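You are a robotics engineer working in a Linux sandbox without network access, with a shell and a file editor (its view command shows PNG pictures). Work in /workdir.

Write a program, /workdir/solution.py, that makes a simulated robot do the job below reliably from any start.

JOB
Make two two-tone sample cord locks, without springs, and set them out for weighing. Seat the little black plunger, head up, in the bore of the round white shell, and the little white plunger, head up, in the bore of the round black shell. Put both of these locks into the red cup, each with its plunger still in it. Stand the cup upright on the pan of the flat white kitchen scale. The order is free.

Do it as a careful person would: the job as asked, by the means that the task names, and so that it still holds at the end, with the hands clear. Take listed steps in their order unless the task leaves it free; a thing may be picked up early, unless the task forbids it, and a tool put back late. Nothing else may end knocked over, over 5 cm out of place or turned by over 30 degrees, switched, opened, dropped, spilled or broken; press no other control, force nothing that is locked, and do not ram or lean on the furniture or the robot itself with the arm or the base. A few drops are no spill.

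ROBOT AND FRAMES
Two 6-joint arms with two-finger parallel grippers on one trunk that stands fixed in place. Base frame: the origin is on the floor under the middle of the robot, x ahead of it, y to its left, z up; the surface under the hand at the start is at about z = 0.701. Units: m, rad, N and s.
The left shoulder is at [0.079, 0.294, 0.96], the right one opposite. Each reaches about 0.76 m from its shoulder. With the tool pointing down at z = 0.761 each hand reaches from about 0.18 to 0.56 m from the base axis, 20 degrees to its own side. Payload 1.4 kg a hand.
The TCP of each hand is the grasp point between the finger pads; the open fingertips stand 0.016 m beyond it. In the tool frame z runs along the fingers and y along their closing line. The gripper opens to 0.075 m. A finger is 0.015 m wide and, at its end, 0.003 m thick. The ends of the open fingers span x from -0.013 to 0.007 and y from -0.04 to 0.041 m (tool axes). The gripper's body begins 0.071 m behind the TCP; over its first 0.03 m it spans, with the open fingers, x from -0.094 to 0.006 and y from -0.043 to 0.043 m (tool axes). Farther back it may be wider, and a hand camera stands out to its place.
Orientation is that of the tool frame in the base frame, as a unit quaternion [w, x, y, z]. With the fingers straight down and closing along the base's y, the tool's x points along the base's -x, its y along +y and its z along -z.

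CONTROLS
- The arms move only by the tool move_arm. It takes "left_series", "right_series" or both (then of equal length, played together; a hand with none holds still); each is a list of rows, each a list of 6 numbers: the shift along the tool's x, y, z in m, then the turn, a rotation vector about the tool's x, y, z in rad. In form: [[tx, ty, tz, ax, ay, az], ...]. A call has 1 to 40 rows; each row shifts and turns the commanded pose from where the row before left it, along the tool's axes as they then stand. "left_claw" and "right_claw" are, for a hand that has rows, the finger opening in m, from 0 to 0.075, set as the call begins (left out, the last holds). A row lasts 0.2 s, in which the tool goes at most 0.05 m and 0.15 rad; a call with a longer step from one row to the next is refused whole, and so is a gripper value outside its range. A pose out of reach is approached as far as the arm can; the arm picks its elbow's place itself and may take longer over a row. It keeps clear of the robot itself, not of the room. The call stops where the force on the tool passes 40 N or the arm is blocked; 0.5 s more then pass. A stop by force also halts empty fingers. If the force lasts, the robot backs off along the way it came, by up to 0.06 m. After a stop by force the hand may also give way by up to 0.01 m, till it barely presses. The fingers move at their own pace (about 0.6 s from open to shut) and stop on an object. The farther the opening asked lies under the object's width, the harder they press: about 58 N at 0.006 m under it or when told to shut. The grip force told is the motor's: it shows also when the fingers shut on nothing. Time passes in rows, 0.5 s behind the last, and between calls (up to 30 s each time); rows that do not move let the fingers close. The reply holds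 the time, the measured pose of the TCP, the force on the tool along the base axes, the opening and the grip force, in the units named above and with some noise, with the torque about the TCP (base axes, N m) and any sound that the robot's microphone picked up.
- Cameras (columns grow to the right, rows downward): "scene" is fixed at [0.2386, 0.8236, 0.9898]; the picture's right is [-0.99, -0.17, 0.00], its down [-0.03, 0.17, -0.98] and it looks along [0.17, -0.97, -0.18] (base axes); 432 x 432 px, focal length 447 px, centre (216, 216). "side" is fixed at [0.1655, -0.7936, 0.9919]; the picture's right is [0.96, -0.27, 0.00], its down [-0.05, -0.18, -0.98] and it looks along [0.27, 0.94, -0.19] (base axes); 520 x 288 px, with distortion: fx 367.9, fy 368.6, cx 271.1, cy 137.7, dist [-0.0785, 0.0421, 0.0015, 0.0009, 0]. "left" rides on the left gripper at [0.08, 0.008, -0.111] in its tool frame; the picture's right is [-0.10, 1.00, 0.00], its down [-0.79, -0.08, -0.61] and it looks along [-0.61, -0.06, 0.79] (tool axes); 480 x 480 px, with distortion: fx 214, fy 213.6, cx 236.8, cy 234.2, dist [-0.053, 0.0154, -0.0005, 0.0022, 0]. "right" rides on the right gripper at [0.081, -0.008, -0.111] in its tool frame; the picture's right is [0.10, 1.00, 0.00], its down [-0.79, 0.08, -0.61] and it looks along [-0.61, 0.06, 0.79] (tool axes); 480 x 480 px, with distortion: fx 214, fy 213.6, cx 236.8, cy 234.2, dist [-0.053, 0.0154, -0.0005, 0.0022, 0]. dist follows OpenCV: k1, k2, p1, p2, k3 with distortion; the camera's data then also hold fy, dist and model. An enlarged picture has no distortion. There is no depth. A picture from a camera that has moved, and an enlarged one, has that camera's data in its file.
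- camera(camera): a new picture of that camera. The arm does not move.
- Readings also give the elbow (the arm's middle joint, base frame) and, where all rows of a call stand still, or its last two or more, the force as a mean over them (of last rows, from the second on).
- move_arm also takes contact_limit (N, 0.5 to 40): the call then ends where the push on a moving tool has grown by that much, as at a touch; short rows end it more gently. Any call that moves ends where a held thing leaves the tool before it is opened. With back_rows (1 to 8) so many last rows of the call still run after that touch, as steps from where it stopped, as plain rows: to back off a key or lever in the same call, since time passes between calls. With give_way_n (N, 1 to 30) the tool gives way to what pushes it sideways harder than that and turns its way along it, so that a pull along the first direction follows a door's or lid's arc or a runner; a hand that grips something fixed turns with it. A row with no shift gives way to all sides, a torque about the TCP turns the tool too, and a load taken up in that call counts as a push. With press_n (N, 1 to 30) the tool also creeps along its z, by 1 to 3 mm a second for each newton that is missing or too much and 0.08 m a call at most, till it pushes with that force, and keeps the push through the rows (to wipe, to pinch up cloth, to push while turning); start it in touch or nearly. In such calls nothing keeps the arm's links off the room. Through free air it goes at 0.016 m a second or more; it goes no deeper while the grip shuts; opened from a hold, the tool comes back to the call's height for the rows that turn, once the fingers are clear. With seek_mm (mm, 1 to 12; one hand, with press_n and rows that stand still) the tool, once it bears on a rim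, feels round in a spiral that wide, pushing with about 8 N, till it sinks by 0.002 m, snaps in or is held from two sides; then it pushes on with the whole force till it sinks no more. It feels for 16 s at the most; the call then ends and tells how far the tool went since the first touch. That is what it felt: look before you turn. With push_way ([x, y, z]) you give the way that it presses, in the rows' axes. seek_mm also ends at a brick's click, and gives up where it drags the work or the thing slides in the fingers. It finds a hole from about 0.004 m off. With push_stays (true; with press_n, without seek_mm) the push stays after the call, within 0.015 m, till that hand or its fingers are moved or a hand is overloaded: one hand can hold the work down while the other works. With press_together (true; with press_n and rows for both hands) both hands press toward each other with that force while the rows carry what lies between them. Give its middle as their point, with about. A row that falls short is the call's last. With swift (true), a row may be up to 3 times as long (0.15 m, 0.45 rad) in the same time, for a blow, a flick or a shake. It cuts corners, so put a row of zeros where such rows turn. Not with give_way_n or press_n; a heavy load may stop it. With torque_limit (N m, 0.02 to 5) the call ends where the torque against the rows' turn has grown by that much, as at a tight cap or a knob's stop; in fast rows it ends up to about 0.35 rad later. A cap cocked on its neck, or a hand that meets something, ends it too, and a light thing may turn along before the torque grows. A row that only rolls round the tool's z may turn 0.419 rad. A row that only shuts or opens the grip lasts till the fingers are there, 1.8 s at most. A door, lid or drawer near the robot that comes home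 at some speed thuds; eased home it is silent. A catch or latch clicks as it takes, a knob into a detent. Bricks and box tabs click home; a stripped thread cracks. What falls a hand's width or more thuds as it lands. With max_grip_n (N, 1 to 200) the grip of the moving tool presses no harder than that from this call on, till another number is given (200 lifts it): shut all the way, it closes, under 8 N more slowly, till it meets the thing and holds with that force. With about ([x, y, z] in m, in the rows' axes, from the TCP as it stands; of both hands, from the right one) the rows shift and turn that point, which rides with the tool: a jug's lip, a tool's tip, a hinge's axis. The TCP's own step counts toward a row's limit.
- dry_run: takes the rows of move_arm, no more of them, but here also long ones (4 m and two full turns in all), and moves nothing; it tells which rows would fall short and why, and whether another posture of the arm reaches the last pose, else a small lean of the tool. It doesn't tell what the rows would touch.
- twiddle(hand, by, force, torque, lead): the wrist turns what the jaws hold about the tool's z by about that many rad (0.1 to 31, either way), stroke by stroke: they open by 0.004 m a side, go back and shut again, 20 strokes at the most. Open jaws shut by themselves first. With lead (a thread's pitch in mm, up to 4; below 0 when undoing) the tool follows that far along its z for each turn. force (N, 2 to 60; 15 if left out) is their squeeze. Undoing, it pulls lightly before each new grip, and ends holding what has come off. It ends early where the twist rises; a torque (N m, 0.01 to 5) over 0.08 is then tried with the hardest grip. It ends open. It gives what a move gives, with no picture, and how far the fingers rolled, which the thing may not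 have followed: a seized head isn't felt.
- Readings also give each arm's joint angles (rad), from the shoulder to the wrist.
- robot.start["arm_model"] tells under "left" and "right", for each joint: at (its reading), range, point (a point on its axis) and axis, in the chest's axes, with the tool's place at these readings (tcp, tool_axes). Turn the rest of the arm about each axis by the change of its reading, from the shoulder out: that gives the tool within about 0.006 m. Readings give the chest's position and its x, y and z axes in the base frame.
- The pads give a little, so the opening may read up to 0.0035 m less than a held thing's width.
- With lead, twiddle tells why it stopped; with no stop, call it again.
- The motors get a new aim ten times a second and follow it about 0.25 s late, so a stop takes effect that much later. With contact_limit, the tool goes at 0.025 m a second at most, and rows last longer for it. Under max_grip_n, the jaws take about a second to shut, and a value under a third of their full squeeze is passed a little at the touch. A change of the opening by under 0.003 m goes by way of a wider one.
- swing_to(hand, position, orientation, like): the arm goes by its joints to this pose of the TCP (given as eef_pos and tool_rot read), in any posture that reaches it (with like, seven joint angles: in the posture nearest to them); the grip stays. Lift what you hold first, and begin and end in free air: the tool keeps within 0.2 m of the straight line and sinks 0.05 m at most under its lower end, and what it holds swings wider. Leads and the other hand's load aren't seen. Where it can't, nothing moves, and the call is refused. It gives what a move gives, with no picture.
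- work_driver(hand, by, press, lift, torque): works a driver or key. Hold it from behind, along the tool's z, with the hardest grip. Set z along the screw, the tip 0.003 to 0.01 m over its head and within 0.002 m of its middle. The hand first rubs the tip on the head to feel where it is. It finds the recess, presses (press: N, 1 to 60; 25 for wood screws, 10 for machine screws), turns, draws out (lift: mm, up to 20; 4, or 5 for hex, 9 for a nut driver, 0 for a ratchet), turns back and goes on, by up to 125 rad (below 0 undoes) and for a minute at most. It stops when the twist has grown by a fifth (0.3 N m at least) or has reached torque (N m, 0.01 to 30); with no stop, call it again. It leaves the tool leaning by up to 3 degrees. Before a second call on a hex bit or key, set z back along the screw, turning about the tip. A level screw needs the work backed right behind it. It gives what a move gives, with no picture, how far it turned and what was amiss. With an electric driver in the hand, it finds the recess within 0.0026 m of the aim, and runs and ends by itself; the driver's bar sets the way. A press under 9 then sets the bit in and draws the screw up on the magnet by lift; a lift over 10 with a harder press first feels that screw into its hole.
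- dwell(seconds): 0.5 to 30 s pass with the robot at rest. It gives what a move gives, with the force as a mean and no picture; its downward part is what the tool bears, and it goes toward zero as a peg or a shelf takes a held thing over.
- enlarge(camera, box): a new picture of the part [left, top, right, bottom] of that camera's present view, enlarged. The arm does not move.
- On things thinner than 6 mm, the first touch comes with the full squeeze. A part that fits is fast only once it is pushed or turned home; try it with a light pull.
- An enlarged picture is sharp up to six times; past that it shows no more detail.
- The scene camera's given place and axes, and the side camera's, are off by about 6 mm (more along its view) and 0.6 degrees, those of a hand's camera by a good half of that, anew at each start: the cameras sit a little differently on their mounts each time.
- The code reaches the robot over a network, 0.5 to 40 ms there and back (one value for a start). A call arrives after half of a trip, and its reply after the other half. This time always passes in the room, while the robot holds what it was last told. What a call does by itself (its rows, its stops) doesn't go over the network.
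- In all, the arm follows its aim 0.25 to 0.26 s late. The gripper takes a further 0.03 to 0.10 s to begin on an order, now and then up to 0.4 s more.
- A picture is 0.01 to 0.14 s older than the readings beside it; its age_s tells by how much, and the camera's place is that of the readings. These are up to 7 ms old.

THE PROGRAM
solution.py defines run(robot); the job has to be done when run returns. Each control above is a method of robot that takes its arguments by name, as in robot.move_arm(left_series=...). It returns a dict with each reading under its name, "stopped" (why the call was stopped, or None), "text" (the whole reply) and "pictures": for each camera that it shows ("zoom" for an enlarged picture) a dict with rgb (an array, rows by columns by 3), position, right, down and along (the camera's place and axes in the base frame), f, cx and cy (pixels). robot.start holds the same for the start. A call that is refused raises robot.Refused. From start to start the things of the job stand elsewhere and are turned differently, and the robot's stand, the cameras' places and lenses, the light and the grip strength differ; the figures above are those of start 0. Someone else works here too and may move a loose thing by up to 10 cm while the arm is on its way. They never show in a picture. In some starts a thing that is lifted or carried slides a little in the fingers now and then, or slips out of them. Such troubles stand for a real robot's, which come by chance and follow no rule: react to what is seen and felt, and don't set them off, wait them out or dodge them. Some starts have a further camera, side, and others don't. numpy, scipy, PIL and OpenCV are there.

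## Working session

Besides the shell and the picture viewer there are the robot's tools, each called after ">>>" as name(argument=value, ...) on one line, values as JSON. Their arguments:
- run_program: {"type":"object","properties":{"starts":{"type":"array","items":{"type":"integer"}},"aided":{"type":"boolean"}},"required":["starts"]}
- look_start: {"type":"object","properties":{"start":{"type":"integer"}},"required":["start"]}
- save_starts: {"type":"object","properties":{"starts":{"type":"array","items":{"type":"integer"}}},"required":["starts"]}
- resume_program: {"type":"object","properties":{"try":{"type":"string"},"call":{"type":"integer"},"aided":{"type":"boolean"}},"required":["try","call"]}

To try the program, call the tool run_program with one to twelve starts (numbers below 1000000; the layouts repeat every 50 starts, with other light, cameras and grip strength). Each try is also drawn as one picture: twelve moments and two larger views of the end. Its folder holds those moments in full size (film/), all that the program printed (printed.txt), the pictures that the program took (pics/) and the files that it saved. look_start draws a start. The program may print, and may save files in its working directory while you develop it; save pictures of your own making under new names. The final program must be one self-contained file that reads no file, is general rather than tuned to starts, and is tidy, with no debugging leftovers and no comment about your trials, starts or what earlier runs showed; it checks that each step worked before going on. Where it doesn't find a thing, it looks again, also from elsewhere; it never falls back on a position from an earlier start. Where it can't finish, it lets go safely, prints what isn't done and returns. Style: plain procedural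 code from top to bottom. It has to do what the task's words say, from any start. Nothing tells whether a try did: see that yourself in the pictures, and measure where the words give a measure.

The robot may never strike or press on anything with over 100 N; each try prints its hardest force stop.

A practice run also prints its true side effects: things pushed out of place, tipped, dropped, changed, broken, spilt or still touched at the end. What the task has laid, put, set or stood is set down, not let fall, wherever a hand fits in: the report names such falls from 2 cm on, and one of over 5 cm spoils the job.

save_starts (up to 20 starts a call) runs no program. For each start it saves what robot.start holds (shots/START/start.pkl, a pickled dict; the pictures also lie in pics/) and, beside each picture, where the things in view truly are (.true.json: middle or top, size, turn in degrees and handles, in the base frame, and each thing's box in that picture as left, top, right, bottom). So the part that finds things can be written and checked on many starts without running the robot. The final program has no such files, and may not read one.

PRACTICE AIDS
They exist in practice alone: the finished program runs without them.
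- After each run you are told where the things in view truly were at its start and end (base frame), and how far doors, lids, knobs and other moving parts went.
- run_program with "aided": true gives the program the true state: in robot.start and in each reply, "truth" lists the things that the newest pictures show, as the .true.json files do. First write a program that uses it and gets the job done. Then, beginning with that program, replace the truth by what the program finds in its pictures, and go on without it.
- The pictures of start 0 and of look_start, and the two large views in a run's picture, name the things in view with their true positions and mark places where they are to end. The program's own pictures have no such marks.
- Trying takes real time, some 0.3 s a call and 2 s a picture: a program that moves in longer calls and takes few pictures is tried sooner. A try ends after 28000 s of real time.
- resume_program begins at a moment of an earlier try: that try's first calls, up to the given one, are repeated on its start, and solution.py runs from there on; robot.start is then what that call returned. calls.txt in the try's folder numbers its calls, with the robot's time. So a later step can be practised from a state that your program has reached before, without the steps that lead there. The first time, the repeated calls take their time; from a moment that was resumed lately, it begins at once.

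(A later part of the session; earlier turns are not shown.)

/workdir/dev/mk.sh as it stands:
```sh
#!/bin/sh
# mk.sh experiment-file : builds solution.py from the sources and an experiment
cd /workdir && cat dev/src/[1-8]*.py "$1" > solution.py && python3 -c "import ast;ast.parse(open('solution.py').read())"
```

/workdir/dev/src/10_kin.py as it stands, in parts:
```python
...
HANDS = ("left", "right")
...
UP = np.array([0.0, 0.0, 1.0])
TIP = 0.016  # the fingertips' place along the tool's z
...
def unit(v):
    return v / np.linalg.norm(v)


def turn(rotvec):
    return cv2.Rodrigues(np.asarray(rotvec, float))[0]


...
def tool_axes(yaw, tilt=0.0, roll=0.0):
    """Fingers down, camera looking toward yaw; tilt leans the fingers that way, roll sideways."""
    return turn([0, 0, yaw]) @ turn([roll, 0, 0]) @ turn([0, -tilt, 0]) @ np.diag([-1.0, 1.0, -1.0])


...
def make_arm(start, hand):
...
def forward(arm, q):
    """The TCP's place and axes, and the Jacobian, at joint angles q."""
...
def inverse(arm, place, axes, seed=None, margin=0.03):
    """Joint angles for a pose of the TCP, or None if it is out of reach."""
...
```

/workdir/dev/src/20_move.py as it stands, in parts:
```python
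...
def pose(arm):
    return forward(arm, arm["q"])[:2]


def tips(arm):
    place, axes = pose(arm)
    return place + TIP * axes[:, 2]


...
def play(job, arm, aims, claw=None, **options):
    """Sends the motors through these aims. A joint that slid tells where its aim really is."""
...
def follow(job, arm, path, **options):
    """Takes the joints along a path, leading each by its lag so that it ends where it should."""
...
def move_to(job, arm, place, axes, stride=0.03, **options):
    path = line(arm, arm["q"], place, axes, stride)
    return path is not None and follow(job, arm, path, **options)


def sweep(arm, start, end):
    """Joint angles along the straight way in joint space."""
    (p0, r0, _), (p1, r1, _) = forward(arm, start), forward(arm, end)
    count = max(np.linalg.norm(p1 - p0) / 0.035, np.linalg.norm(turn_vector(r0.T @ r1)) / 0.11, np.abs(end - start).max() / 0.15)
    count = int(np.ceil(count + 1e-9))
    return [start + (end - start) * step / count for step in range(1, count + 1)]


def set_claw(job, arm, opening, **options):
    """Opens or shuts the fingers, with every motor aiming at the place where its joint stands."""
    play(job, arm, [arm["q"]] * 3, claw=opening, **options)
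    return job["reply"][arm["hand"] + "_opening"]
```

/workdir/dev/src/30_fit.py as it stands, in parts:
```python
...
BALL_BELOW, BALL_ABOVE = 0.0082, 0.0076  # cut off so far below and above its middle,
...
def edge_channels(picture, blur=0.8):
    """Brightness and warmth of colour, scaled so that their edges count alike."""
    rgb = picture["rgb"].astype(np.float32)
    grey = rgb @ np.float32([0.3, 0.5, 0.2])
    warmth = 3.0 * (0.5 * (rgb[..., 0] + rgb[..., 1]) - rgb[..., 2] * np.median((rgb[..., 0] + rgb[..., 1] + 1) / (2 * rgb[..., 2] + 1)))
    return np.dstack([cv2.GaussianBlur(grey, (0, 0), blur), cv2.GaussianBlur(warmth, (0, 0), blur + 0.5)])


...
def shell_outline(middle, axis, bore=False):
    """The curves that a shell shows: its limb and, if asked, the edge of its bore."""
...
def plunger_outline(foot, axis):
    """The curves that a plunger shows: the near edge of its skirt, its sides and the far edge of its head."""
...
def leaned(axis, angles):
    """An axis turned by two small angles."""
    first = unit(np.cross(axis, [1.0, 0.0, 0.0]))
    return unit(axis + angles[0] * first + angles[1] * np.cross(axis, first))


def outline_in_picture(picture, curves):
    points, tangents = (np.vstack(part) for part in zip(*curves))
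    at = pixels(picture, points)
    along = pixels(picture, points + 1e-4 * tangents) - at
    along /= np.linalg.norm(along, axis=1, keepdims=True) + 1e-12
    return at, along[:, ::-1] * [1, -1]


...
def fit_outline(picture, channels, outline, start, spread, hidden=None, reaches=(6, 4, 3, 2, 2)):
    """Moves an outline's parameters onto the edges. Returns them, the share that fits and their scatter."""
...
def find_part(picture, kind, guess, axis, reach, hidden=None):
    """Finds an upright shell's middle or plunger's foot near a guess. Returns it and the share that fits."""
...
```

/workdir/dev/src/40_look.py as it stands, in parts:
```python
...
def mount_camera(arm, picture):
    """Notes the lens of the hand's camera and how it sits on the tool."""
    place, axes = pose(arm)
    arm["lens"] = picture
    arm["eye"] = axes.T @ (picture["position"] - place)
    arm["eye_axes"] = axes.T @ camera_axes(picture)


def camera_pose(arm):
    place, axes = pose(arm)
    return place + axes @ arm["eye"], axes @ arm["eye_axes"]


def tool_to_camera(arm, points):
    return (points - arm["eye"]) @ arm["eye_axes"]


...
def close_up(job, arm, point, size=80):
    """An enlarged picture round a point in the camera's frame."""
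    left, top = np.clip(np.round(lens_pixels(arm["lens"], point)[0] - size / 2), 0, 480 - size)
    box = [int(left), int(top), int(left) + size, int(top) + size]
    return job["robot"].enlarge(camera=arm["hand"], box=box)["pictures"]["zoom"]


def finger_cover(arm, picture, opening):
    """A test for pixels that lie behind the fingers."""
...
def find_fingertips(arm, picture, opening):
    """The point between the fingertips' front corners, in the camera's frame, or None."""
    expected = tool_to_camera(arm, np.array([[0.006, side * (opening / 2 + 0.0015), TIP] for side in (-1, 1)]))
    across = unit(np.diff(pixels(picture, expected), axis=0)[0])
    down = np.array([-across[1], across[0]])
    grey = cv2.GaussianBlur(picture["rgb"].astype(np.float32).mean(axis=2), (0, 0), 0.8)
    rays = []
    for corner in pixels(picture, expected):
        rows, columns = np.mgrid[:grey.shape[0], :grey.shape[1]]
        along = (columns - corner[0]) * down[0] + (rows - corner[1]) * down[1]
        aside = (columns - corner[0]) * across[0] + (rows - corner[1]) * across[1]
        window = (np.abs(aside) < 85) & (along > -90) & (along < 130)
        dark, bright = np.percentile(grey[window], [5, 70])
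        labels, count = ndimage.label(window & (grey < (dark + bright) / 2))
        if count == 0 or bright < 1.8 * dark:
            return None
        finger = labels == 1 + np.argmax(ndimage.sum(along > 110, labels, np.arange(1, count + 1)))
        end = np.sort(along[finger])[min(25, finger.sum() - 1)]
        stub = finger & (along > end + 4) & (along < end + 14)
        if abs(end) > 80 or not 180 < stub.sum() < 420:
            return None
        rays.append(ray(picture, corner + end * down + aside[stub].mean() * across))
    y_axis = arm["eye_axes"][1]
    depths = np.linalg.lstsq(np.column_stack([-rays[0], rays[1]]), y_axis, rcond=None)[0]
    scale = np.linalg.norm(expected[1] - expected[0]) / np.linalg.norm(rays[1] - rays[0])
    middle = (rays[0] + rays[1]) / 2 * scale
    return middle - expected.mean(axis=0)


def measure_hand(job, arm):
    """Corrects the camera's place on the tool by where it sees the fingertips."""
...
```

>>> run_program(starts=[0,1,2,3,4,5], aided=true)

```text
start 0: the program ran to its end; ended at 39 s after 36 calls; force stops 0; side effects: none; picture: runs/012_start0/film.png
truly, at the start (base frame, m): cord lock plunger middle [0.312, -0.017, 0.709], turned -18.0 degrees; shell bore top [0.344, 0.056, 0.702], turned -69.0 degrees; cord lock plunger middle [0.287, -0.134, 0.709], turned 135.0 degrees; shell bore top [0.244, 0.106, 0.702], turned -97.0 degrees; cord lock shell middle [0.244, 0.106, 0.709], turned -97.0 degrees; red cup for rejects middle [0.46, 0.14, 0.734], turned -90.0 degrees; cord lock shell middle [0.344, 0.056, 0.709], turned -69.0 degrees; kitchen scale pan top [0.658, 0.11, 0.719], turned -90.0 degrees; cord lock middle [0.458, 0.279, 0.718], turned 20.0 degrees; cord lock middle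 [0.473, 0.259, 0.718], turned -3.0 degrees; captive push button middle [0.459, 0.301, 0.724], slid to -0.0 (shut 0.0, open 0.003); cord lock middle [0.491, 0.259, 0.718], turned -14.0 degrees; cord lock middle [0.459, 0.301, 0.717], turned -157.0 degrees; captive push button middle [0.493, 0.266, 0.716], slid to -0.0 (shut 0.0, open 0.003); cord lock middle [0.489, 0.298, 0.718], turned 122.0 degrees; cord lock middle [0.463, 0.326, 0.718], turned 151.0 degrees
truly, at the end (base frame, m): cord lock plunger middle [0.312, -0.017, 0.709], turned -18.0 degrees; shell bore top [0.344, 0.056, 0.702], turned -69.0 degrees; cord lock plunger middle [0.287, -0.134, 0.709], turned 135.0 degrees; shell bore top [0.244, 0.106, 0.702], turned -97.0 degrees; cord lock shell middle [0.244, 0.106, 0.709], turned -97.0 degrees; red cup for rejects middle [0.46, 0.14, 0.734], turned -90.0 degrees; cord lock shell middle [0.344, 0.056, 0.709], turned -69.0 degrees; kitchen scale pan top [0.658, 0.11, 0.719], turned -90.0 degrees; captive push button middle [0.459, 0.301, 0.724], slid to -0.0 (shut 0.0, open 0.003); cord lock middle [0.463, 0.326, 0.718], turned 151.0 degrees; cord lock middle [0.477, 0.348, 0.718], turned -66.0 degrees; cord lock middle [0.459, 0.301, 0.717], turned -157.0 degrees; cord lock middle [0.482, 0.324, 0.718], turned 180.0 degrees; cord lock middle [0.458, 0.279, 0.718], turned 20.0 degrees; captive push button middle [0.5, 0.333, 0.724], slid to -0.0 (shut 0.0, open 0.003); cord lock middle [0.5, 0.333, 0.717], turned 16.0 degrees
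truly, parts that move: captive push button slides from 0 (shut) to 3 (open) mm: -0 at the start, -0 to -0 on the way, -0 at the end; kitchen scale tare button slides from 0 (shut) to 2 (open) mm: -0 at the start, -0 to -0 on the way, -0 at the end
left 0.0305 [ 1.3  -0.97 -0.39] [-1.09 -0.71 -1.04]
left 0.0155 [ 1.66 -1.02 -1.02] [-1.18 -0.6  -1.76]
True
right 0.0296 [-2.58 -0.02 -2.69] [-0.27  3.68 -0.56]
right 0.0146 [-1.99  0.01 -3.67] [-0.18  3.81 -1.7 ]
True

start 1: the program ran to its end; ended at 39 s after 36 calls; force stops 0; side effects: none; picture: runs/012_start1/film.png
truly, at the start (base frame, m): cord lock plunger middle [0.341, -0.04, 0.709], turned -123.0 degrees; shell bore top [0.316, 0.046, 0.702], turned -124.0 degrees; cord lock plunger middle [0.261, -0.028, 0.709], turned -68.0 degrees; shell bore top [0.368, 0.05, 0.702], turned -14.0 degrees; cord lock shell middle [0.368, 0.05, 0.709], turned -14.0 degrees; red cup for rejects middle [0.51, 0.09, 0.734], turned -90.0 degrees; cord lock shell middle [0.316, 0.046, 0.709], turned -124.0 degrees; kitchen scale pan top [0.708, 0.06, 0.719], turned -90.0 degrees; captive push button middle [0.509, 0.251, 0.724], slid to -0.0 (shut 0.0, open 0.003); cord lock middle [0.508, 0.229, 0.718], turned 20.0 degrees; cord lock middle [0.509, 0.251, 0.717], turned -157.0 degrees; cord lock middle [0.513, 0.276, 0.718], turned 151.0 degrees; captive push button middle [0.51, 0.283, 0.717], slid to -0.0 (shut 0.0, open 0.003); cord lock middle [0.523, 0.209, 0.718], turned -3.0 degrees; captive push button middle [0.522, 0.217, 0.716], slid to -0.0 (shut 0.0, open 0.003); cord lock middle [0.532, 0.274, 0.718], turned 180.0 degrees
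truly, at the end (base frame, m): cord lock plunger middle [0.341, -0.04, 0.709], turned -123.0 degrees; shell bore top [0.316, 0.046, 0.702], turned -124.0 degrees; cord lock plunger middle [0.261, -0.028, 0.709], turned -68.0 degrees; shell bore top [0.368, 0.05, 0.702], turned -14.0 degrees; cord lock shell middle [0.368, 0.05, 0.709], turned -14.0 degrees; red cup for rejects middle [0.51, 0.09, 0.734], turned -90.0 degrees; cord lock shell middle [0.316, 0.046, 0.709], turned -124.0 degrees; kitchen scale pan top [0.708, 0.06, 0.719], turned -90.0 degrees; captive push button middle [0.51, 0.283, 0.717], slid to -0.0 (shut 0.0, open 0.003); cord lock middle [0.513, 0.276, 0.718], turned 151.0 degrees; cord lock middle [0.527, 0.298, 0.718], turned -66.0 degrees; captive push button middle [0.509, 0.251, 0.724], slid to -0.0 (shut 0.0, open 0.003); cord lock middle [0.509, 0.251, 0.717], turned -157.0 degrees; captive push button middle [0.53, 0.281, 0.716], slid to -0.0 (shut 0.0, open 0.003); cord lock middle [0.532, 0.274, 0.718], turned 180.0 degrees; cord lock middle [0.508, 0.229, 0.718], turned 20.0 degrees
truly, parts that move: captive push button slides from 0 (shut) to 3 (open) mm: -0 at the start, -0 to -0 on the way, -0 at the end; kitchen scale tare button slides from 0 (shut) to 2 (open) mm: -0 at the start, -0 to -0 on the way, -0 at the end
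left 0.03 [-1.58 -4.6  -1.56] [-4.42  2.55 -0.  ]
left 0.015 [-1.23 -4.66 -2.15] [-4.52  2.64 -0.67]
True
right 0.0305 [-1.35 -1.85  0.2 ] [-1.97  0.8   0.87]
right 0.0155 [-0.74 -1.82 -0.85] [-1.88  0.96 -0.33]
True

start 2: the program ran to its end; ended at 40 s after 36 calls; force stops 0; side effects: none; picture: runs/012_start2/film.png
truly, at the start (base frame, m): cord lock plunger middle [0.303, 0.046, 0.709], turned 101.0 degrees; shell bore top [0.396, 0.047, 0.702], turned 139.0 degrees; cord lock plunger middle [0.333, -0.121, 0.709], turned 163.0 degrees; shell bore top [0.44, 0.181, 0.702], turned -18.0 degrees; cord lock shell middle [0.44, 0.181, 0.709], turned -18.0 degrees; red cup for rejects middle [0.51, 0.14, 0.734], turned -90.0 degrees; cord lock shell middle [0.396, 0.047, 0.709], turned 139.0 degrees; kitchen scale pan top [0.708, 0.11, 0.719], turned -90.0 degrees; cord lock middle [0.508, 0.279, 0.718], turned 20.0 degrees; captive push button middle [0.509, 0.3, 0.724], slid to -0.0 (shut 0.0, open 0.003); cord lock middle [0.523, 0.259, 0.718], turned -3.0 degrees; cord lock middle [0.509, 0.3, 0.717], turned -157.0 degrees; cord lock middle [0.513, 0.326, 0.718], turned 151.0 degrees; cord lock middle [0.541, 0.259, 0.718], turned -14.0 degrees; cord lock middle [0.539, 0.298, 0.718], turned 122.0 degrees; cord lock middle [0.532, 0.324, 0.718], turned 180.0 degrees
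truly, at the end (base frame, m): cord lock plunger middle [0.303, 0.046, 0.709], turned 101.0 degrees; shell bore top [0.396, 0.047, 0.702], turned 139.0 degrees; cord lock plunger middle [0.333, -0.121, 0.709], turned 163.0 degrees; shell bore top [0.44, 0.181, 0.702], turned -18.0 degrees; cord lock shell middle [0.44, 0.181, 0.709], turned -18.0 degrees; red cup for rejects middle [0.51, 0.14, 0.734], turned -90.0 degrees; cord lock shell middle [0.396, 0.047, 0.709], turned 139.0 degrees; kitchen scale pan top [0.708, 0.11, 0.719], turned -90.0 degrees; captive push button middle [0.509, 0.3, 0.724], slid to -0.0 (shut 0.0, open 0.003); cord lock middle [0.513, 0.326, 0.718], turned 151.0 degrees; cord lock middle [0.527, 0.348, 0.718], turned -66.0 degrees; cord lock middle [0.509, 0.3, 0.717], turned -157.0 degrees; cord lock middle [0.508, 0.279, 0.718], turned 20.0 degrees; cord lock middle [0.532, 0.324, 0.718], turned 180.0 degrees; cord lock middle [0.539, 0.298, 0.718], turned 122.0 degrees; cord lock middle [0.55, 0.333, 0.717], turned 16.0 degrees
truly, parts that move: captive push button slides from 0 (shut) to 3 (open) mm: -0 at the start, -0 to -0 on the way, -0 at the end; kitchen scale tare button slides from 0 (shut) to 2 (open) mm: -0 at the start, -0 to -0 on the way, -0 at the end
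left 0.0301 [ 1.09  3.32 -8.22] [ 3.19  3.91 -7.38]
left 0.0151 [ 1.76  3.28 -9.3 ] [ 3.08  4.04 -8.63]
True
right 0.0301 [ 0.78  1.8  -7.33] [ 1.86  4.   -6.18]
right 0.0151 [ 1.36  1.81 -8.28] [ 1.93  4.12 -7.27]
True

start 3: the program ran to its end; ended at 39 s after 36 calls; force stops 0; side effects: none; picture: runs/012_start3/film.png
truly, at the start (base frame, m): cord lock plunger middle [0.282, 0.036, 0.709], turned -89.0 degrees; shell bore top [0.288, 0.262, 0.702], turned 109.0 degrees; cord lock plunger middle [0.269, -0.068, 0.709], turned -19.0 degrees; shell bore top [0.399, 0.109, 0.702], turned 107.0 degrees; cord lock shell middle [0.399, 0.109, 0.709], turned 107.0 degrees; red cup for rejects middle [0.51, 0.19, 0.734], turned -90.0 degrees; cord lock shell middle [0.288, 0.262, 0.709], turned 109.0 degrees; kitchen scale pan top [0.708, 0.16, 0.719], turned -90.0 degrees; cord lock middle [0.508, 0.329, 0.718], turned 20.0 degrees; cord lock middle [0.509, 0.35, 0.717], turned -157.0 degrees; cord lock middle [0.523, 0.309, 0.718], turned -3.0 degrees; cord lock middle [0.513, 0.376, 0.718], turned 151.0 degrees; cord lock middle [0.541, 0.309, 0.718], turned -14.0 degrees; cord lock middle [0.532, 0.374, 0.718], turned 180.0 degrees; cord lock middle [0.539, 0.348, 0.718], turned 122.0 degrees; cord lock middle [0.527, 0.398, 0.718], turned -66.0 degrees
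truly, at the end (base frame, m): cord lock plunger middle [0.282, 0.036, 0.709], turned -89.0 degrees; shell bore top [0.288, 0.262, 0.702], turned 109.0 degrees; cord lock plunger middle [0.269, -0.068, 0.709], turned -19.0 degrees; shell bore top [0.399, 0.109, 0.702], turned 107.0 degrees; cord lock shell middle [0.399, 0.109, 0.709], turned 107.0 degrees; red cup for rejects middle [0.51, 0.19, 0.734], turned -90.0 degrees; cord lock shell middle [0.288, 0.262, 0.709], turned 109.0 degrees; kitchen scale pan top [0.708, 0.16, 0.719], turned -90.0 degrees; cord lock middle [0.513, 0.376, 0.718], turned 151.0 degrees; cord lock middle [0.509, 0.35, 0.717], turned -157.0 degrees; cord lock middle [0.508, 0.329, 0.718], turned 20.0 degrees; cord lock middle [0.527, 0.398, 0.718], turned -66.0 degrees; cord lock middle [0.532, 0.374, 0.718], turned 180.0 degrees; cord lock middle [0.523, 0.309, 0.718], turned -3.0 degrees; cord lock middle [0.539, 0.348, 0.718], turned 122.0 degrees; cord lock middle [0.55, 0.383, 0.717], turned 16.0 degrees
truly, parts that move: kitchen scale tare button slides from 0 (shut) to 2 (open) mm: -0 at the start, -0 to -0 on the way, -0 at the end
left 0.0301 [-4.05  0.86  6.59] [ 1.25 -0.91  7.63]
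left 0.0151 [-3.29  0.84  5.23] [ 1.16 -0.68  6.09]
True
right 0.0301 [ 3.95 -2.38  3.62] [-1.98 -5.51  0.32]
right 0.0151 [ 4.73 -2.32  2.3 ] [-1.84 -5.31 -1.2 ]
True

start 4: the program ran to its end; ended at 36 s after 36 calls; force stops 0; side effects: none; picture: runs/012_start4/film.png
truly, at the start (base frame, m): cord lock plunger middle [0.288, -0.077, 0.709], turned -18.0 degrees; shell bore top [0.245, 0.185, 0.702], turned -74.0 degrees; cord lock plunger middle [0.298, 0.069, 0.709], turned -80.0 degrees; shell bore top [0.319, 0.193, 0.702], turned -51.0 degrees; cord lock shell middle [0.319, 0.193, 0.709], turned -51.0 degrees; red cup for rejects middle [0.47, 0.197, 0.734], turned -179.0 degrees; cord lock shell middle [0.245, 0.185, 0.709], turned -74.0 degrees; kitchen scale pan top [0.658, 0.16, 0.719], turned -90.0 degrees; captive push button middle [0.459, 0.35, 0.724], slid to -0.0 (shut 0.0, open 0.003); cord lock middle [0.463, 0.376, 0.718], turned 151.0 degrees; cord lock middle [0.459, 0.35, 0.717], turned -157.0 degrees; cord lock middle [0.458, 0.329, 0.718], turned 20.0 degrees; cord lock middle [0.477, 0.398, 0.718], turned -66.0 degrees; cord lock middle [0.482, 0.374, 0.718], turned 180.0 degrees; captive push button middle [0.472, 0.317, 0.716], slid to -0.0 (shut 0.0, open 0.003); cord lock middle [0.473, 0.309, 0.718], turned -3.0 degrees
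truly, at the end (base frame, m): cord lock plunger middle [0.288, -0.077, 0.709], turned -18.0 degrees; shell bore top [0.245, 0.185, 0.702], turned -74.0 degrees; cord lock plunger middle [0.298, 0.069, 0.709], turned -80.0 degrees; shell bore top [0.319, 0.193, 0.702], turned -51.0 degrees; cord lock shell middle [0.319, 0.193, 0.709], turned -51.0 degrees; red cup for rejects middle [0.47, 0.197, 0.734], turned -179.0 degrees; cord lock shell middle [0.245, 0.185, 0.709], turned -74.0 degrees; kitchen scale pan top [0.658, 0.16, 0.719], turned -90.0 degrees; captive push button middle [0.459, 0.35, 0.724], slid to -0.0 (shut 0.0, open 0.003); cord lock middle [0.463, 0.376, 0.718], turned 151.0 degrees; cord lock middle [0.459, 0.35, 0.717], turned -157.0 degrees; cord lock middle [0.458, 0.329, 0.718], turned 20.0 degrees; cord lock middle [0.477, 0.398, 0.718], turned -66.0 degrees; cord lock middle [0.482, 0.374, 0.718], turned 180.0 degrees; captive push button middle [0.472, 0.317, 0.716], slid to -0.0 (shut 0.0, open 0.003); captive push button middle [0.5, 0.383, 0.724], slid to -0.0 (shut 0.0, open 0.003)
truly, parts that move: captive push button slides from 0 (shut) to 3 (open) mm: -0 at the start, -0 to -0 on the way, -0 at the end; kitchen scale tare button slides from 0 (shut) to 2 (open) mm: -0 at the start, -0 to -0 on the way, -0 at the end
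left 0.0304 [ 0.58  0.18 -2.79] [ 0.13  1.24 -2.57]
left 0.0156 [ 0.39  0.07 -2.48] [ 0.03  1.21 -2.2 ]
True
right 0.03 None None
right 0.0152 [-2.64 -1.06 -3.84] [-1.3   4.35 -1.49]
False

start 5: the program ran to its end; ended at 39 s after 36 calls; force stops 0; side effects: none; picture: runs/012_start5/film.png
truly, at the start (base frame, m): cord lock plunger middle [0.394, -0.016, 0.709], turned 123.0 degrees; shell bore top [0.289, 0.236, 0.702], turned -1.0 degrees; cord lock plunger middle [0.283, -0.115, 0.709], turned -14.0 degrees; shell bore top [0.269, 0.084, 0.702], turned 10.0 degrees; cord lock shell middle [0.269, 0.084, 0.709], turned 10.0 degrees; red cup for rejects middle [0.428, 0.148, 0.734], turned 95.0 degrees; cord lock shell middle [0.289, 0.236, 0.709], turned -1.0 degrees; kitchen scale pan top [0.658, 0.11, 0.719], turned -90.0 degrees; captive push button middle [0.459, 0.3, 0.724], slid to -0.0 (shut 0.0, open 0.003); cord lock middle [0.458, 0.279, 0.718], turned 20.0 degrees; cord lock middle [0.459, 0.3, 0.717], turned -157.0 degrees; cord lock middle [0.463, 0.326, 0.718], turned 151.0 degrees; cord lock middle [0.473, 0.259, 0.718], turned -3.0 degrees; captive push button middle [0.472, 0.267, 0.716], slid to -0.0 (shut 0.0, open 0.003); cord lock middle [0.477, 0.348, 0.718], turned -66.0 degrees; cord lock middle [0.482, 0.324, 0.718], turned 180.0 degrees
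truly, at the end (base frame, m): cord lock plunger middle [0.394, -0.016, 0.709], turned 123.0 degrees; shell bore top [0.289, 0.236, 0.702], turned -1.0 degrees; cord lock plunger middle [0.283, -0.115, 0.709], turned -14.0 degrees; shell bore top [0.269, 0.084, 0.702], turned 10.0 degrees; cord lock shell middle [0.269, 0.084, 0.709], turned 10.0 degrees; red cup for rejects middle [0.428, 0.148, 0.734], turned 95.0 degrees; cord lock shell middle [0.289, 0.236, 0.709], turned -1.0 degrees; kitchen scale pan top [0.658, 0.11, 0.719], turned -90.0 degrees; captive push button middle [0.459, 0.3, 0.724], slid to -0.0 (shut 0.0, open 0.003); cord lock middle [0.463, 0.326, 0.718], turned 151.0 degrees; cord lock middle [0.477, 0.348, 0.718], turned -66.0 degrees; cord lock middle [0.459, 0.3, 0.717], turned -157.0 degrees; captive push button middle [0.483, 0.353, 0.716], slid to -0.0 (shut 0.0, open 0.003); captive push button middle [0.48, 0.331, 0.716], slid to -0.0 (shut 0.0, open 0.003); cord lock middle [0.458, 0.279, 0.718], turned 20.0 degrees; cord lock middle [0.482, 0.324, 0.718], turned 180.0 degrees
truly, parts that move: captive push button slides from 0 (shut) to 3 (open) mm: -0 at the start, -0 to -0 on the way, -0 at the end; kitchen scale tare button slides from 0 (shut) to 2 (open) mm: -0 at the start, -0 to -0 on the way, -0 at the end
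left 0.03 [-2.57  1.36  0.01] [1.6  1.91 1.49]
left 0.0148 [-1.36  1.38 -1.99] [ 1.51  2.18 -0.83]
True
right 0.0304 [ 4.28  1.7  -2.98] [ 2.11 -1.42 -4.87]
right 0.0156 [ 3.96  1.86 -2.41] [ 2.24 -1.5  -4.2 ]
True
```

```bash
cd /workdir && cat > dev/lib.py <<'E'
import pickle,glob,time,sys,os
for f in sorted(glob.glob('/workdir/dev/src/[1-8]*.py')): exec(open(f).read())
np.set_printoptions(linewidth=200,suppress=True,precision=2)
def draw(z,curves,w=100,k=2,hidden=None,gamma=1.0,at0=None):
    at,_=outline_in_picture(z,curves);c=(at.mean(0) if at0 is None else np.array(at0)).round().astype(int).clip(0,479)
    a=cv2.copyMakeBorder(z['rgb'][...,::-1],w,w,w,w,0)[c[1]:c[1]+2*w,c[0]:c[0]+2*w]
    a=(255*(a/255.)**gamma).astype(np.uint8)
    a=cv2.resize(a,None,fx=k,fy=k,interpolation=cv2.INTER_CUBIC)
    if hidden is not None: at=at[~hidden(at)]
    for p in at[::2]: cv2.circle(a,tuple(np.round((p-c+w+0.5)*k-0.5).astype(int)),0,(0,0,255),-1)
    return a
def sheet(ims,cols,name='view/a.png'):
    ims=list(ims)
    while len(ims)%cols: ims.append(ims[0]*0)
    cv2.imwrite(name,np.vstack([np.hstack(ims[i:i+cols]) for i in range(0,len(ims),cols)]))
E
cat > dev/t2.py <<'E'
exec(open('/workdir/dev/lib.py').read())
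ims=[]
for f in sorted(glob.glob('runs/012_*/log.pkl')):
    for e in pickle.load(open(f,'rb')):
        kind=e['kind']
        if kind=='tips': continue
        z=e['zoom'];arm=e['arm'];eye,C=camera_pose(arm)
        P=np.array(e['t']['centre']);P[2]=0.7092 if kind=='shell' else 0.701
        g=C.T@(P-eye);ax=C.T@UP;t=time.time();hid=finger_cover(arm,z,0.04)
        X,sh=find_part(z,kind,g,ax,120,hid)
        shape=(lambda v:shell_outline(v[:3],leaned(ax,v[3:]),True)) if kind=='shell' else (lambda v:plunger_outline(v[:3],leaned(ax,v[3:])))
        v,s2,sc=fit_outline(z,edge_channels(z),shape,np.r_[X,0,0],[.01,.01,.01,.1,.1],hid)
        print(f[5:-8],e['h'],kind,'off',(C@(X-g))*1000,round(sh,2),'free',(C@(v[:3]-g))*1000,np.degrees(v[3:]),round(s2,2),sc[2:]*[1000,57,57],round(time.time()-t,2))
        ims.append(draw(z,shape(v),90 if kind=='shell' else 60,1.5 if kind=='shell' else 2.25,gamma=0.7))
sheet(ims,6)
E
python3 dev/t2.py
```

```text
012_start0 left shell off [-2.53  2.49  0.39] 0.74 free [-2.65  2.49  1.02] [-2.35  2.77] 0.86 [0.21 0.22 0.23] 0.17
012_start0 left shell off [-1.16  1.94  2.38] 0.8 free [-1.15  1.95  2.27] [-2.12  2.31] 0.81 [0.16 0.19 0.21] 0.15
012_start0 right plunger off [-0.33 -3.67 -0.92] 0.66 free [-0.84 -3.96 -1.48] [-2.06 -2.03] 0.8 [0.74 0.46 0.2 ] 0.44
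012_start0 right plunger off [-2.45 -2.32  0.79] 0.63 free [-2.57 -2.38  0.64] [-1.42 -2.01] 0.92 [0.63 0.41 0.17] 0.45
012_start1 left shell off [-2.52 -5.17 -1.23] 0.72 free [-2.52 -5.17 -1.22] [0.6 1.2] 0.8 [0.2  0.18 0.2 ] 0.14
012_start1 left shell off [-1.05 -3.83 -0.67] 0.83 free [-1.   -3.82 -0.89] [1.17 0.79] 0.85 [0.19 0.22 0.21] 0.13
012_start1 right plunger off [-2.31  2.5   0.27] 0.8 free [-2.    2.45 -2.5 ] [-1.25  0.4 ] 0.83 [0.84 0.42 0.19] 0.14
012_start1 right plunger off [-3.36  2.65  2.02] 0.84 free [-3.24  2.73  0.93] [-0.68  0.47] 0.87 [0.69 0.37 0.18] 0.13
012_start2 left plunger off [-2.68 -4.82 -4.37] 0.86 free [-2.69 -4.94 -4.17] [-0.13 -0.53] 0.85 [0.73 0.38 0.18] 0.11
012_start2 left shell off [-0.2  -1.64 -0.91] 0.79 free [-0.23 -1.72 -0.44] [-0.03 -0.8 ] 0.85 [0.18 0.19 0.21] 0.1
012_start2 left shell off [-0.96 -3.75  0.92] 0.79 free [-0.94 -3.73  0.8 ] [-0.88 -0.67] 0.81 [0.16 0.2  0.22] 0.1
012_start2 right plunger off [-2.85 -2.34 -1.53] 0.63 free [-3.48 -2.76 -1.61] [-0.92 -3.05] 0.93 [0.61 0.38 0.17] 0.34
012_start3 left plunger off [-2.56 -0.38 -2.15] 0.82 free [-2.54 -0.53 -2.91] [-0.86 -0.55] 0.91 [0.76 0.37 0.18] 0.1
012_start3 left shell off [-3.14 -2.44 -0.5 ] 0.76 free [-3.19 -2.52  0.07] [-1.5   0.25] 0.84 [0.21 0.2  0.24] 0.09
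012_start3 left shell off [-3.18 -2.07  1.14] 0.83 free [-3.17 -2.06  1.06] [-1.1  -0.08] 0.84 [0.18 0.2  0.21] 0.1
012_start3 right plunger off [-2.08 -2.22 -3.52] 0.7 free [-2.22 -2.23 -2.28] [ 0.75 -0.84] 0.81 [0.73 0.38 0.2 ] 0.14
012_start4 left plunger off [-1.64 -4.52 -6.03] 0.81 free [-1.82 -4.62 -4.01] [ 0.88 -0.46] 0.89 [0.77 0.35 0.19] 0.16
012_start4 left shell off [-2.12 -1.54 -3.2 ] 0.8 free [-2.18 -1.59 -2.79] [-0.07  0.44] 0.88 [0.19 0.18 0.21] 0.16
012_start4 left shell off [-2.5  -0.27 -2.  ] 0.8 free [-2.48 -0.26 -2.14] [-0.26  0.64] 0.82 [0.17 0.21 0.22] 0.16
012_start4 right plunger off [-2.01  1.61  1.66] 0.63 free [-2.01  2.17  1.68] [-1.19  2.01] 0.79 [0.69 0.39 0.2 ] 0.48
012_start5 left shell off [ -4.15 -11.34  -2.5 ] 0.79 free [ -4.13 -11.34  -2.65] [-0.32 -2.93] 0.84 [0.19 0.21 0.19] 0.15
012_start5 left shell off [-1.66 -0.48 -3.25] 0.81 free [-1.65 -0.46 -3.36] [ 1.07 -3.29] 0.7 [0.2  0.25 0.25] 0.17
012_start5 right plunger off [-0.55 -0.1  -5.5 ] 0.79 free [-0.67 -0.15 -5.02] [ 0.1  -0.42] 0.78 [0.73 0.37 0.19] 0.17
012_start5 right plunger off [-2.05 -0.31 -3.51] 0.88 free [-2.09 -0.39 -3.38] [ 0.22 -0.44] 0.9 [0.67 0.37 0.17] 0.13
```

View /workdir/view/a.png

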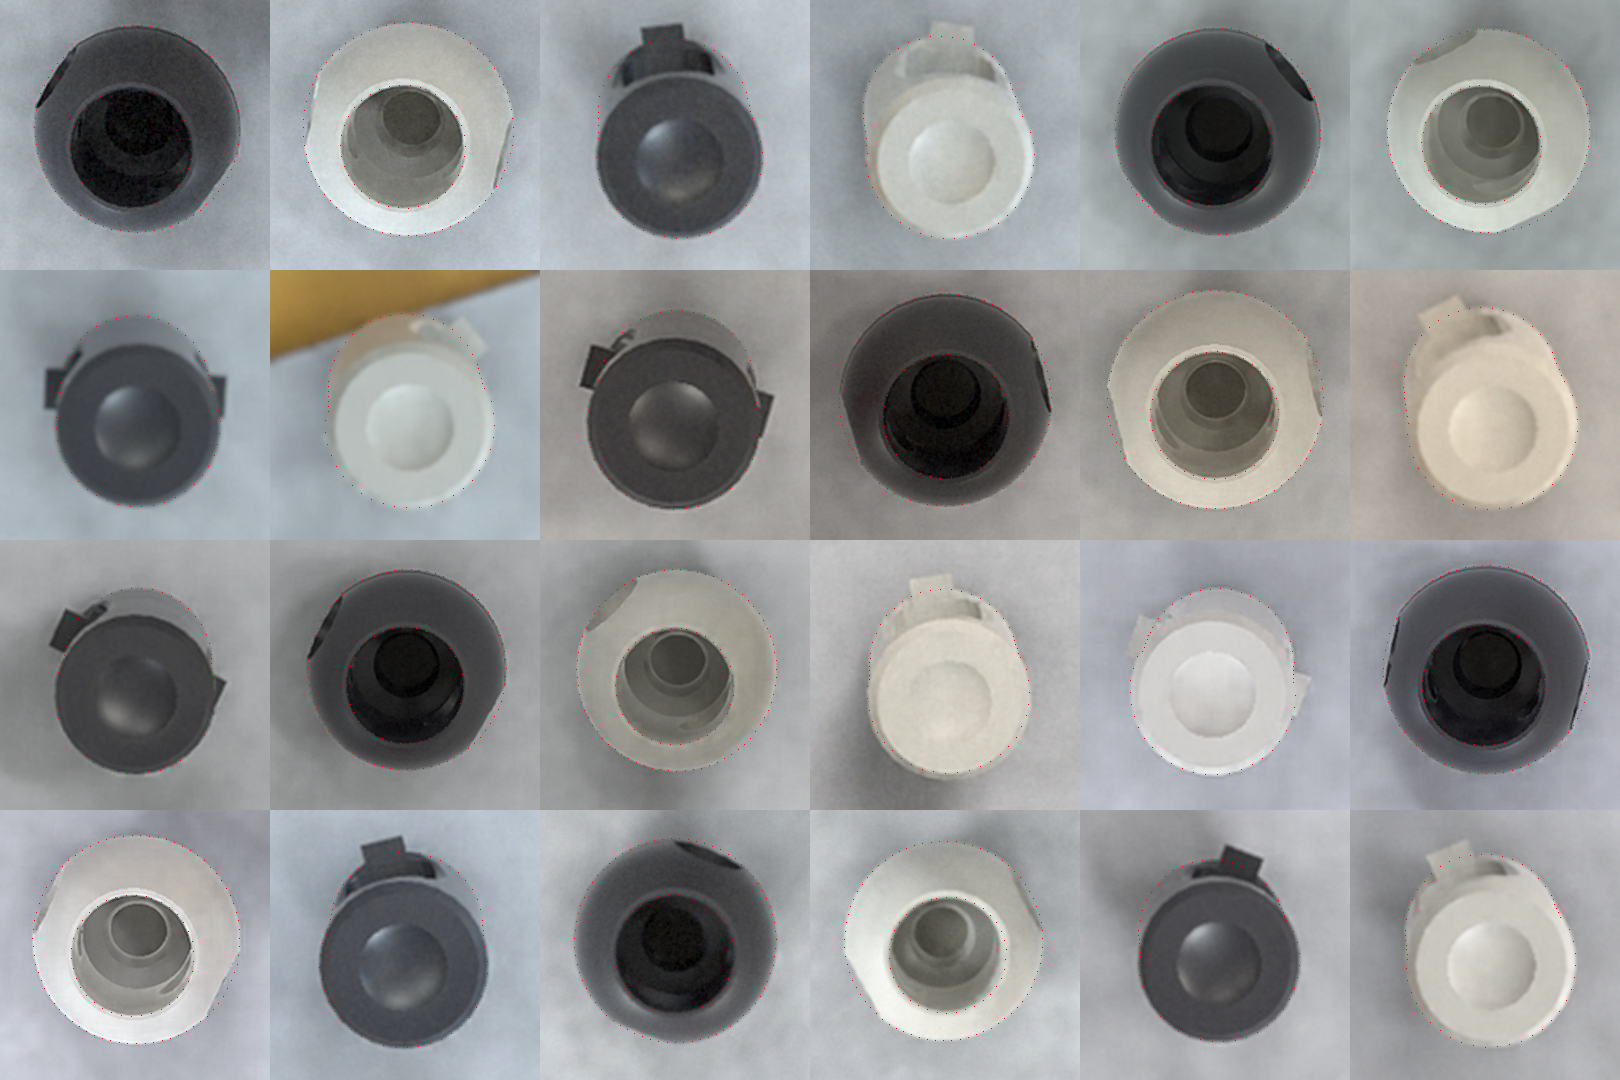

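```bash
cd /workdir && python3 - <<'E'
s=open('dev/src/40_look.py').read()
s=s.replace("(opening / 2 + 0.0015)","(opening / 2 + 0.0016)")
s=s.replace("""    y_axis = arm["eye_axes"][1]
    depths = np.linalg.lstsq(np.column_stack([-rays[0], rays[1]]), y_axis, rcond=None)[0]
""","")
s+='''

def opening_of(job, arm):
    return job["reply"][arm["hand"] + "_opening"]


def look_at(job, arm, kind, place, up, reach):
    """Measures an upright part near a place: a shell's middle or a plunger's foot, and its axis."""
    eye, axes = camera_pose(arm)
    guess, axis = axes.T @ (place - eye), axes.T @ up
    picture = close_up(job, arm, guess + (0.008 * axis if kind == "plunger" else 0))
    hidden = finger_cover(arm, picture, opening_of(job, arm))
    found, _ = find_part(picture, kind, guess, axis, reach, hidden)
    if kind == "shell":
        outline = lambda v: shell_outline(v[:3], leaned(axis, v[3:]), True)
    else:
        outline = lambda v: plunger_outline(v[:3], leaned(axis, v[3:]))
    values, share, _ = fit_outline(picture, edge_channels(picture), outline, np.r_[found, 0, 0], [0.01] * 3 + [0.07] * 2, hidden)
    trace(kind, picture, outline(values), hidden)
    return {"place": eye + axes @ values[:3], "up": axes @ leaned(axis, values[3:]), "share": share}


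def held_axis(values):
    return np.array([np.sin(values[3]), np.sin(values[4]), -np.sqrt(1 - np.sin(values[3]) ** 2 - np.sin(values[4]) ** 2)])


def fit_held(arm, picture, hidden, start, spread):
    """Fits a held plunger: its foot in the tool's frame, and two angles of its axis."""
    outline = lambda v: plunger_outline(tool_to_camera(arm, v[:3]), held_axis(v) @ arm["eye_axes"])
    values, share, _ = fit_outline(picture, edge_channels(picture), outline, start, spread, hidden)
    trace("held", picture, outline(values), hidden)
    return values, share
'''
open('dev/src/40_look.py','w').write(s)
E
cat > dev/src/15_dbg.py <<'E'
import pickle
np.set_printoptions(linewidth=200,suppress=True,precision=2)
TRACE=[]
def trace(kind,picture,curves,hidden=None):
    at,_=outline_in_picture(picture,curves)
    if hidden is not None: at=at[~hidden(at)]
    if TRACE and TRACE[-1]['picture'] is picture: TRACE[-1]['at']=np.vstack([TRACE[-1]['at'],at])
    else: TRACE.append(dict(kind=kind,picture=picture,at=at))
def dump():
    pickle.dump(TRACE,open('trace.pkl','wb'))
E
cat > dev/tr.py <<'E'
# tr.py rundir [first [last [halfwidth]]]
import sys,pickle,cv2,numpy as np
T=pickle.load(open(sys.argv[1]+'/trace.pkl','rb'))
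a=sys.argv[2:]
idx=[int(x) for x in a[0].split(',')] if a and ',' in a[0] else range(len(T))[int(a[0]) if a else 0:int(a[1]) if len(a)>1 else None]
w=int(a[2]) if len(a)>2 else 130;S=int(a[3]) if len(a)>3 else 260
ims=[]
for i in idx:
    t=T[i];at=t['at'];c=(at.mean(0) if len(at) else np.array([240,240])).round().astype(int).clip(0,479)
    im=cv2.copyMakeBorder(t['picture']['rgb'][...,::-1],w,w,w,w,0)[c[1]:c[1]+2*w,c[0]:c[0]+2*w]
    k=S/(2*w);im=cv2.resize((255*(im/255.)**0.7).astype(np.uint8),(S,S),interpolation=cv2.INTER_CUBIC if k>1 else cv2.INTER_AREA)
    for p in at[::2]: cv2.circle(im,tuple(np.round((p-c+w+0.5)*k-0.5).astype(int)),0,(0,0,255),-1)
    cv2.putText(im,f"{i} {t['kind']}",(3,14),0,0.45,(0,200,0),1);ims.append(im)
cols=min(1600//S,len(ims))
while len(ims)%cols: ims.append(ims[0]*0)
cv2.imwrite('view/a.png',np.vstack([np.hstack(ims[i:i+cols]) for i in range(0,len(ims),cols)]));print(len(T))
E
cat > dev/exp_ins.py <<'E'

def park(job,arm):
    sg=1 if arm['hand']=='left' else -1
    p,R=pose(arm)
    if p[2]<0.85: move_to(job,arm,np.r_[p[:2],0.87],R)
    follow(job,arm,sweep(arm,arm['q'],inverse(arm,np.array([0.3,0.4*sg,0.97]),tool_axes(0.3*sg))))
def work_axes(arm,P,tilt=-0.33):
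    away=P-arm['points'][0];b=np.arctan2(away[1],away[0])
    return tool_axes(b+(1.4 if b<0 else -1.4),tilt)
def put(job,arm,point,target,R,**o):
    ok=move_to(job,arm,target-R@point,R,**o)
    if not ok: print('move failed',target,job['reply']['stopped'])
    return ok
def travel(job,arm,point,target,R,**o):
    p,R0=pose(arm)
    if p[2]<0.78: move_to(job,arm,np.r_[p[:2],0.79],R0)
    q=inverse(arm,target-R@point+UP*0.05,R)
    follow(job,arm,sweep(arm,arm['q'],q),**o)
    return put(job,arm,point,target,R)
def nudge(job,arm,point,shift,up):
    p,R,J=forward(arm,arm['q'])
    Jp=J[:3]+np.cross(J[3:].T,R@point).T
    flat=np.eye(3)-np.outer(up,up)
    d=np.linalg.lstsq(flat@Jp[:,4:],flat@shift,rcond=None)[0]
    aim=arm['q'].copy();q0=arm['q']
    size=np.abs(d)*np.linalg.norm(Jp[:,4:],axis=0)
    aim[4:]+=np.where(size>0.00007,d+np.sign(d)*arm['band'][4:],0)
    play(job,arm,[aim,aim])
    print('   nudge want',1000*d,'got',1000*(arm['q']-q0))
def run(robot):
    try: run2(robot)
    finally: dump()
def run2(robot):
    job={'robot':robot};arms={h:make_arm(robot.start,h) for h in HANDS}
    for h in HANDS: mount_camera(arms[h],robot.start['pictures'][h]);park(job,arms[h])
    pl=[np.r_[t['centre'][:2],0.701] for t in robot.start['truth'] if t['name']=='cord lock plunger']
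    sh=[np.r_[t['centre'][:2],0.7092] for t in robot.start['truth'] if t['name']=='cord lock shell']
    pl.sort(key=lambda p:p[1]);sh.sort(key=lambda p:p[1])
    tip=np.array([0,0,TIP]);done=set()
    for P,S,off in zip(pl,sh,OFFS):
        arm=min(arms.values(),key=lambda a:max(np.hypot(*(x-a['points'][0])[:2]) for x in (P,S)));h=arm['hand']
        R=work_axes(arm,P)
        travel(job,arm,tip,P+UP*0.035,R,claw=0.03)
        if h not in done: print(h,'measured',measure_hand(job,arm));done.add(h)
        f=look_at(job,arm,'plunger',P,UP,120);print('plunger',f['share'],1000*(f['place']-P),f['up']*57)
        for k in range(4):
            goal=f['place']+f['up']*(0.0095+(0.008 if k==0 else 0))
            put(job,arm,tip,goal,R)
            f=look_at(job,arm,'plunger',f['place'],f['up'],30)
            e=pose(arm)[1].T@(f['place']+f['up']*0.0095-tips(arm));print(' err',1000*e,round(f['share'],2),f['up']*57)
            if np.abs(e).max()<0.0012: break
        p,R=pose(arm);ax=R.T@f['up'];held=np.r_[R.T@(f['place']-p),np.arcsin(ax[0]),0];print('held',held*[1000,1000,1000,57,57]);held[1]=0
        o=set_claw(job,arm,0.0,max_grip_n=GRIP);print('opening',o,job['reply'][h+'_grip_force'])
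        move_to(job,arm,p+UP*0.03,R)
        z=close_up(job,arm,tool_to_camera(arm,held[:3]));hid=finger_cover(arm,z,0.01)
        held,s=fit_held(arm,z,hid,held,[0.002,0.001,0.001,0.07,0.01]);print('held',held*[1000,1000,1000,57,57],s)
        R=work_axes(arm,S)
        travel(job,arm,held[:3],S+UP*0.018+R@[-0.02,0,0]*[1,1,0],R)
        f=look_at(job,arm,'shell',S,UP,120);print('shell',f['share'],1000*(f['place']-S),f['up']*57)
        up=f['up'];p,R=pose(arm);R=turn(np.cross(R@held_axis(held),up))@R
        put(job,arm,held[:3],f['place']+up*(BALL_ABOVE+0.004)+R@[-0.02,0,0]*[1,1,0],R)
        f=look_at(job,arm,'shell',f['place'],up,40);up=f['up'];print('shell',f['share'],1000*(f['place']-S),f['up']*57,'plunger axis',57*pose(arm)[1]@held_axis(held))
        B=f['place']
        for k in range(12):
            if k==0: put(job,arm,held[:3],B+up*(BALL_ABOVE+0.003),R)
            eye,C=camera_pose(arm);g=C.T@(B-eye)
            z=close_up(job,arm,tool_to_camera(arm,held[:3]));hid=finger_cover(arm,z,0.01)
            h2,s2=fit_held(arm,z,hid,held,[0.0005,0.0005,0.0003,0.02,0.01])
            mask=np.zeros((480,480),np.uint8);cv2.fillConvexPoly(mask,cv2.convexHull(outline_in_picture(z,plunger_outline(tool_to_camera(arm,held[:3]),held_axis(held)@arm['eye_axes']))[0].astype(np.int32)),1)
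            mask=cv2.dilate(mask,np.ones((9,9),np.uint8))
            hid2=lambda at:hid(at)|(mask[tuple(np.clip(np.round(at).astype(int),0,479).T[::-1])]>0)
            X,s=find_part(z,'shell',g,C.T@up,30,hid2);trace('shell',z,shell_outline(X,up),hid2)
            B=eye+C@X;p,R1=pose(arm);e=B+up*BALL_ABOVE-(p+R1@held[:3]);gap=-e@up;e=e+gap*up
            hx=unit(np.cross(R1[:,1],-up));hy=np.cross(-up,hx);e=e+off[0]*hx+off[1]*hy
            print(k,'e',1000*e@hx,1000*e@hy,'gap %.2f'%(gap*1000),'share %.2f'%s,'B',1000*(B-S),'held',(h2-held)*[1000,1000,1000,57,57],round(s2,2))
            if not 0.0005<gap<0.0028 or np.linalg.norm(e)>0.003: put(job,arm,held[:3],B+up*(BALL_ABOVE+0.0017)+off[0]*hx+off[1]*hy,R)
            elif np.linalg.norm(e)>0.00015: nudge(job,arm,held[:3],e,up)
            else: break
        q0=arm['q'];set_claw(job,arm,0.03);print('release',off,1000*(arm['q']-q0))
        z=close_up(job,arm,X);trace('after',z,shell_outline(X,C.T@up,True))
        park(job,arm)
GRIP=15
OFFS=[(0,0),(0,0.0006)]
E
dev/mk.sh dev/exp_ins.py
```

```text
(no output)
```

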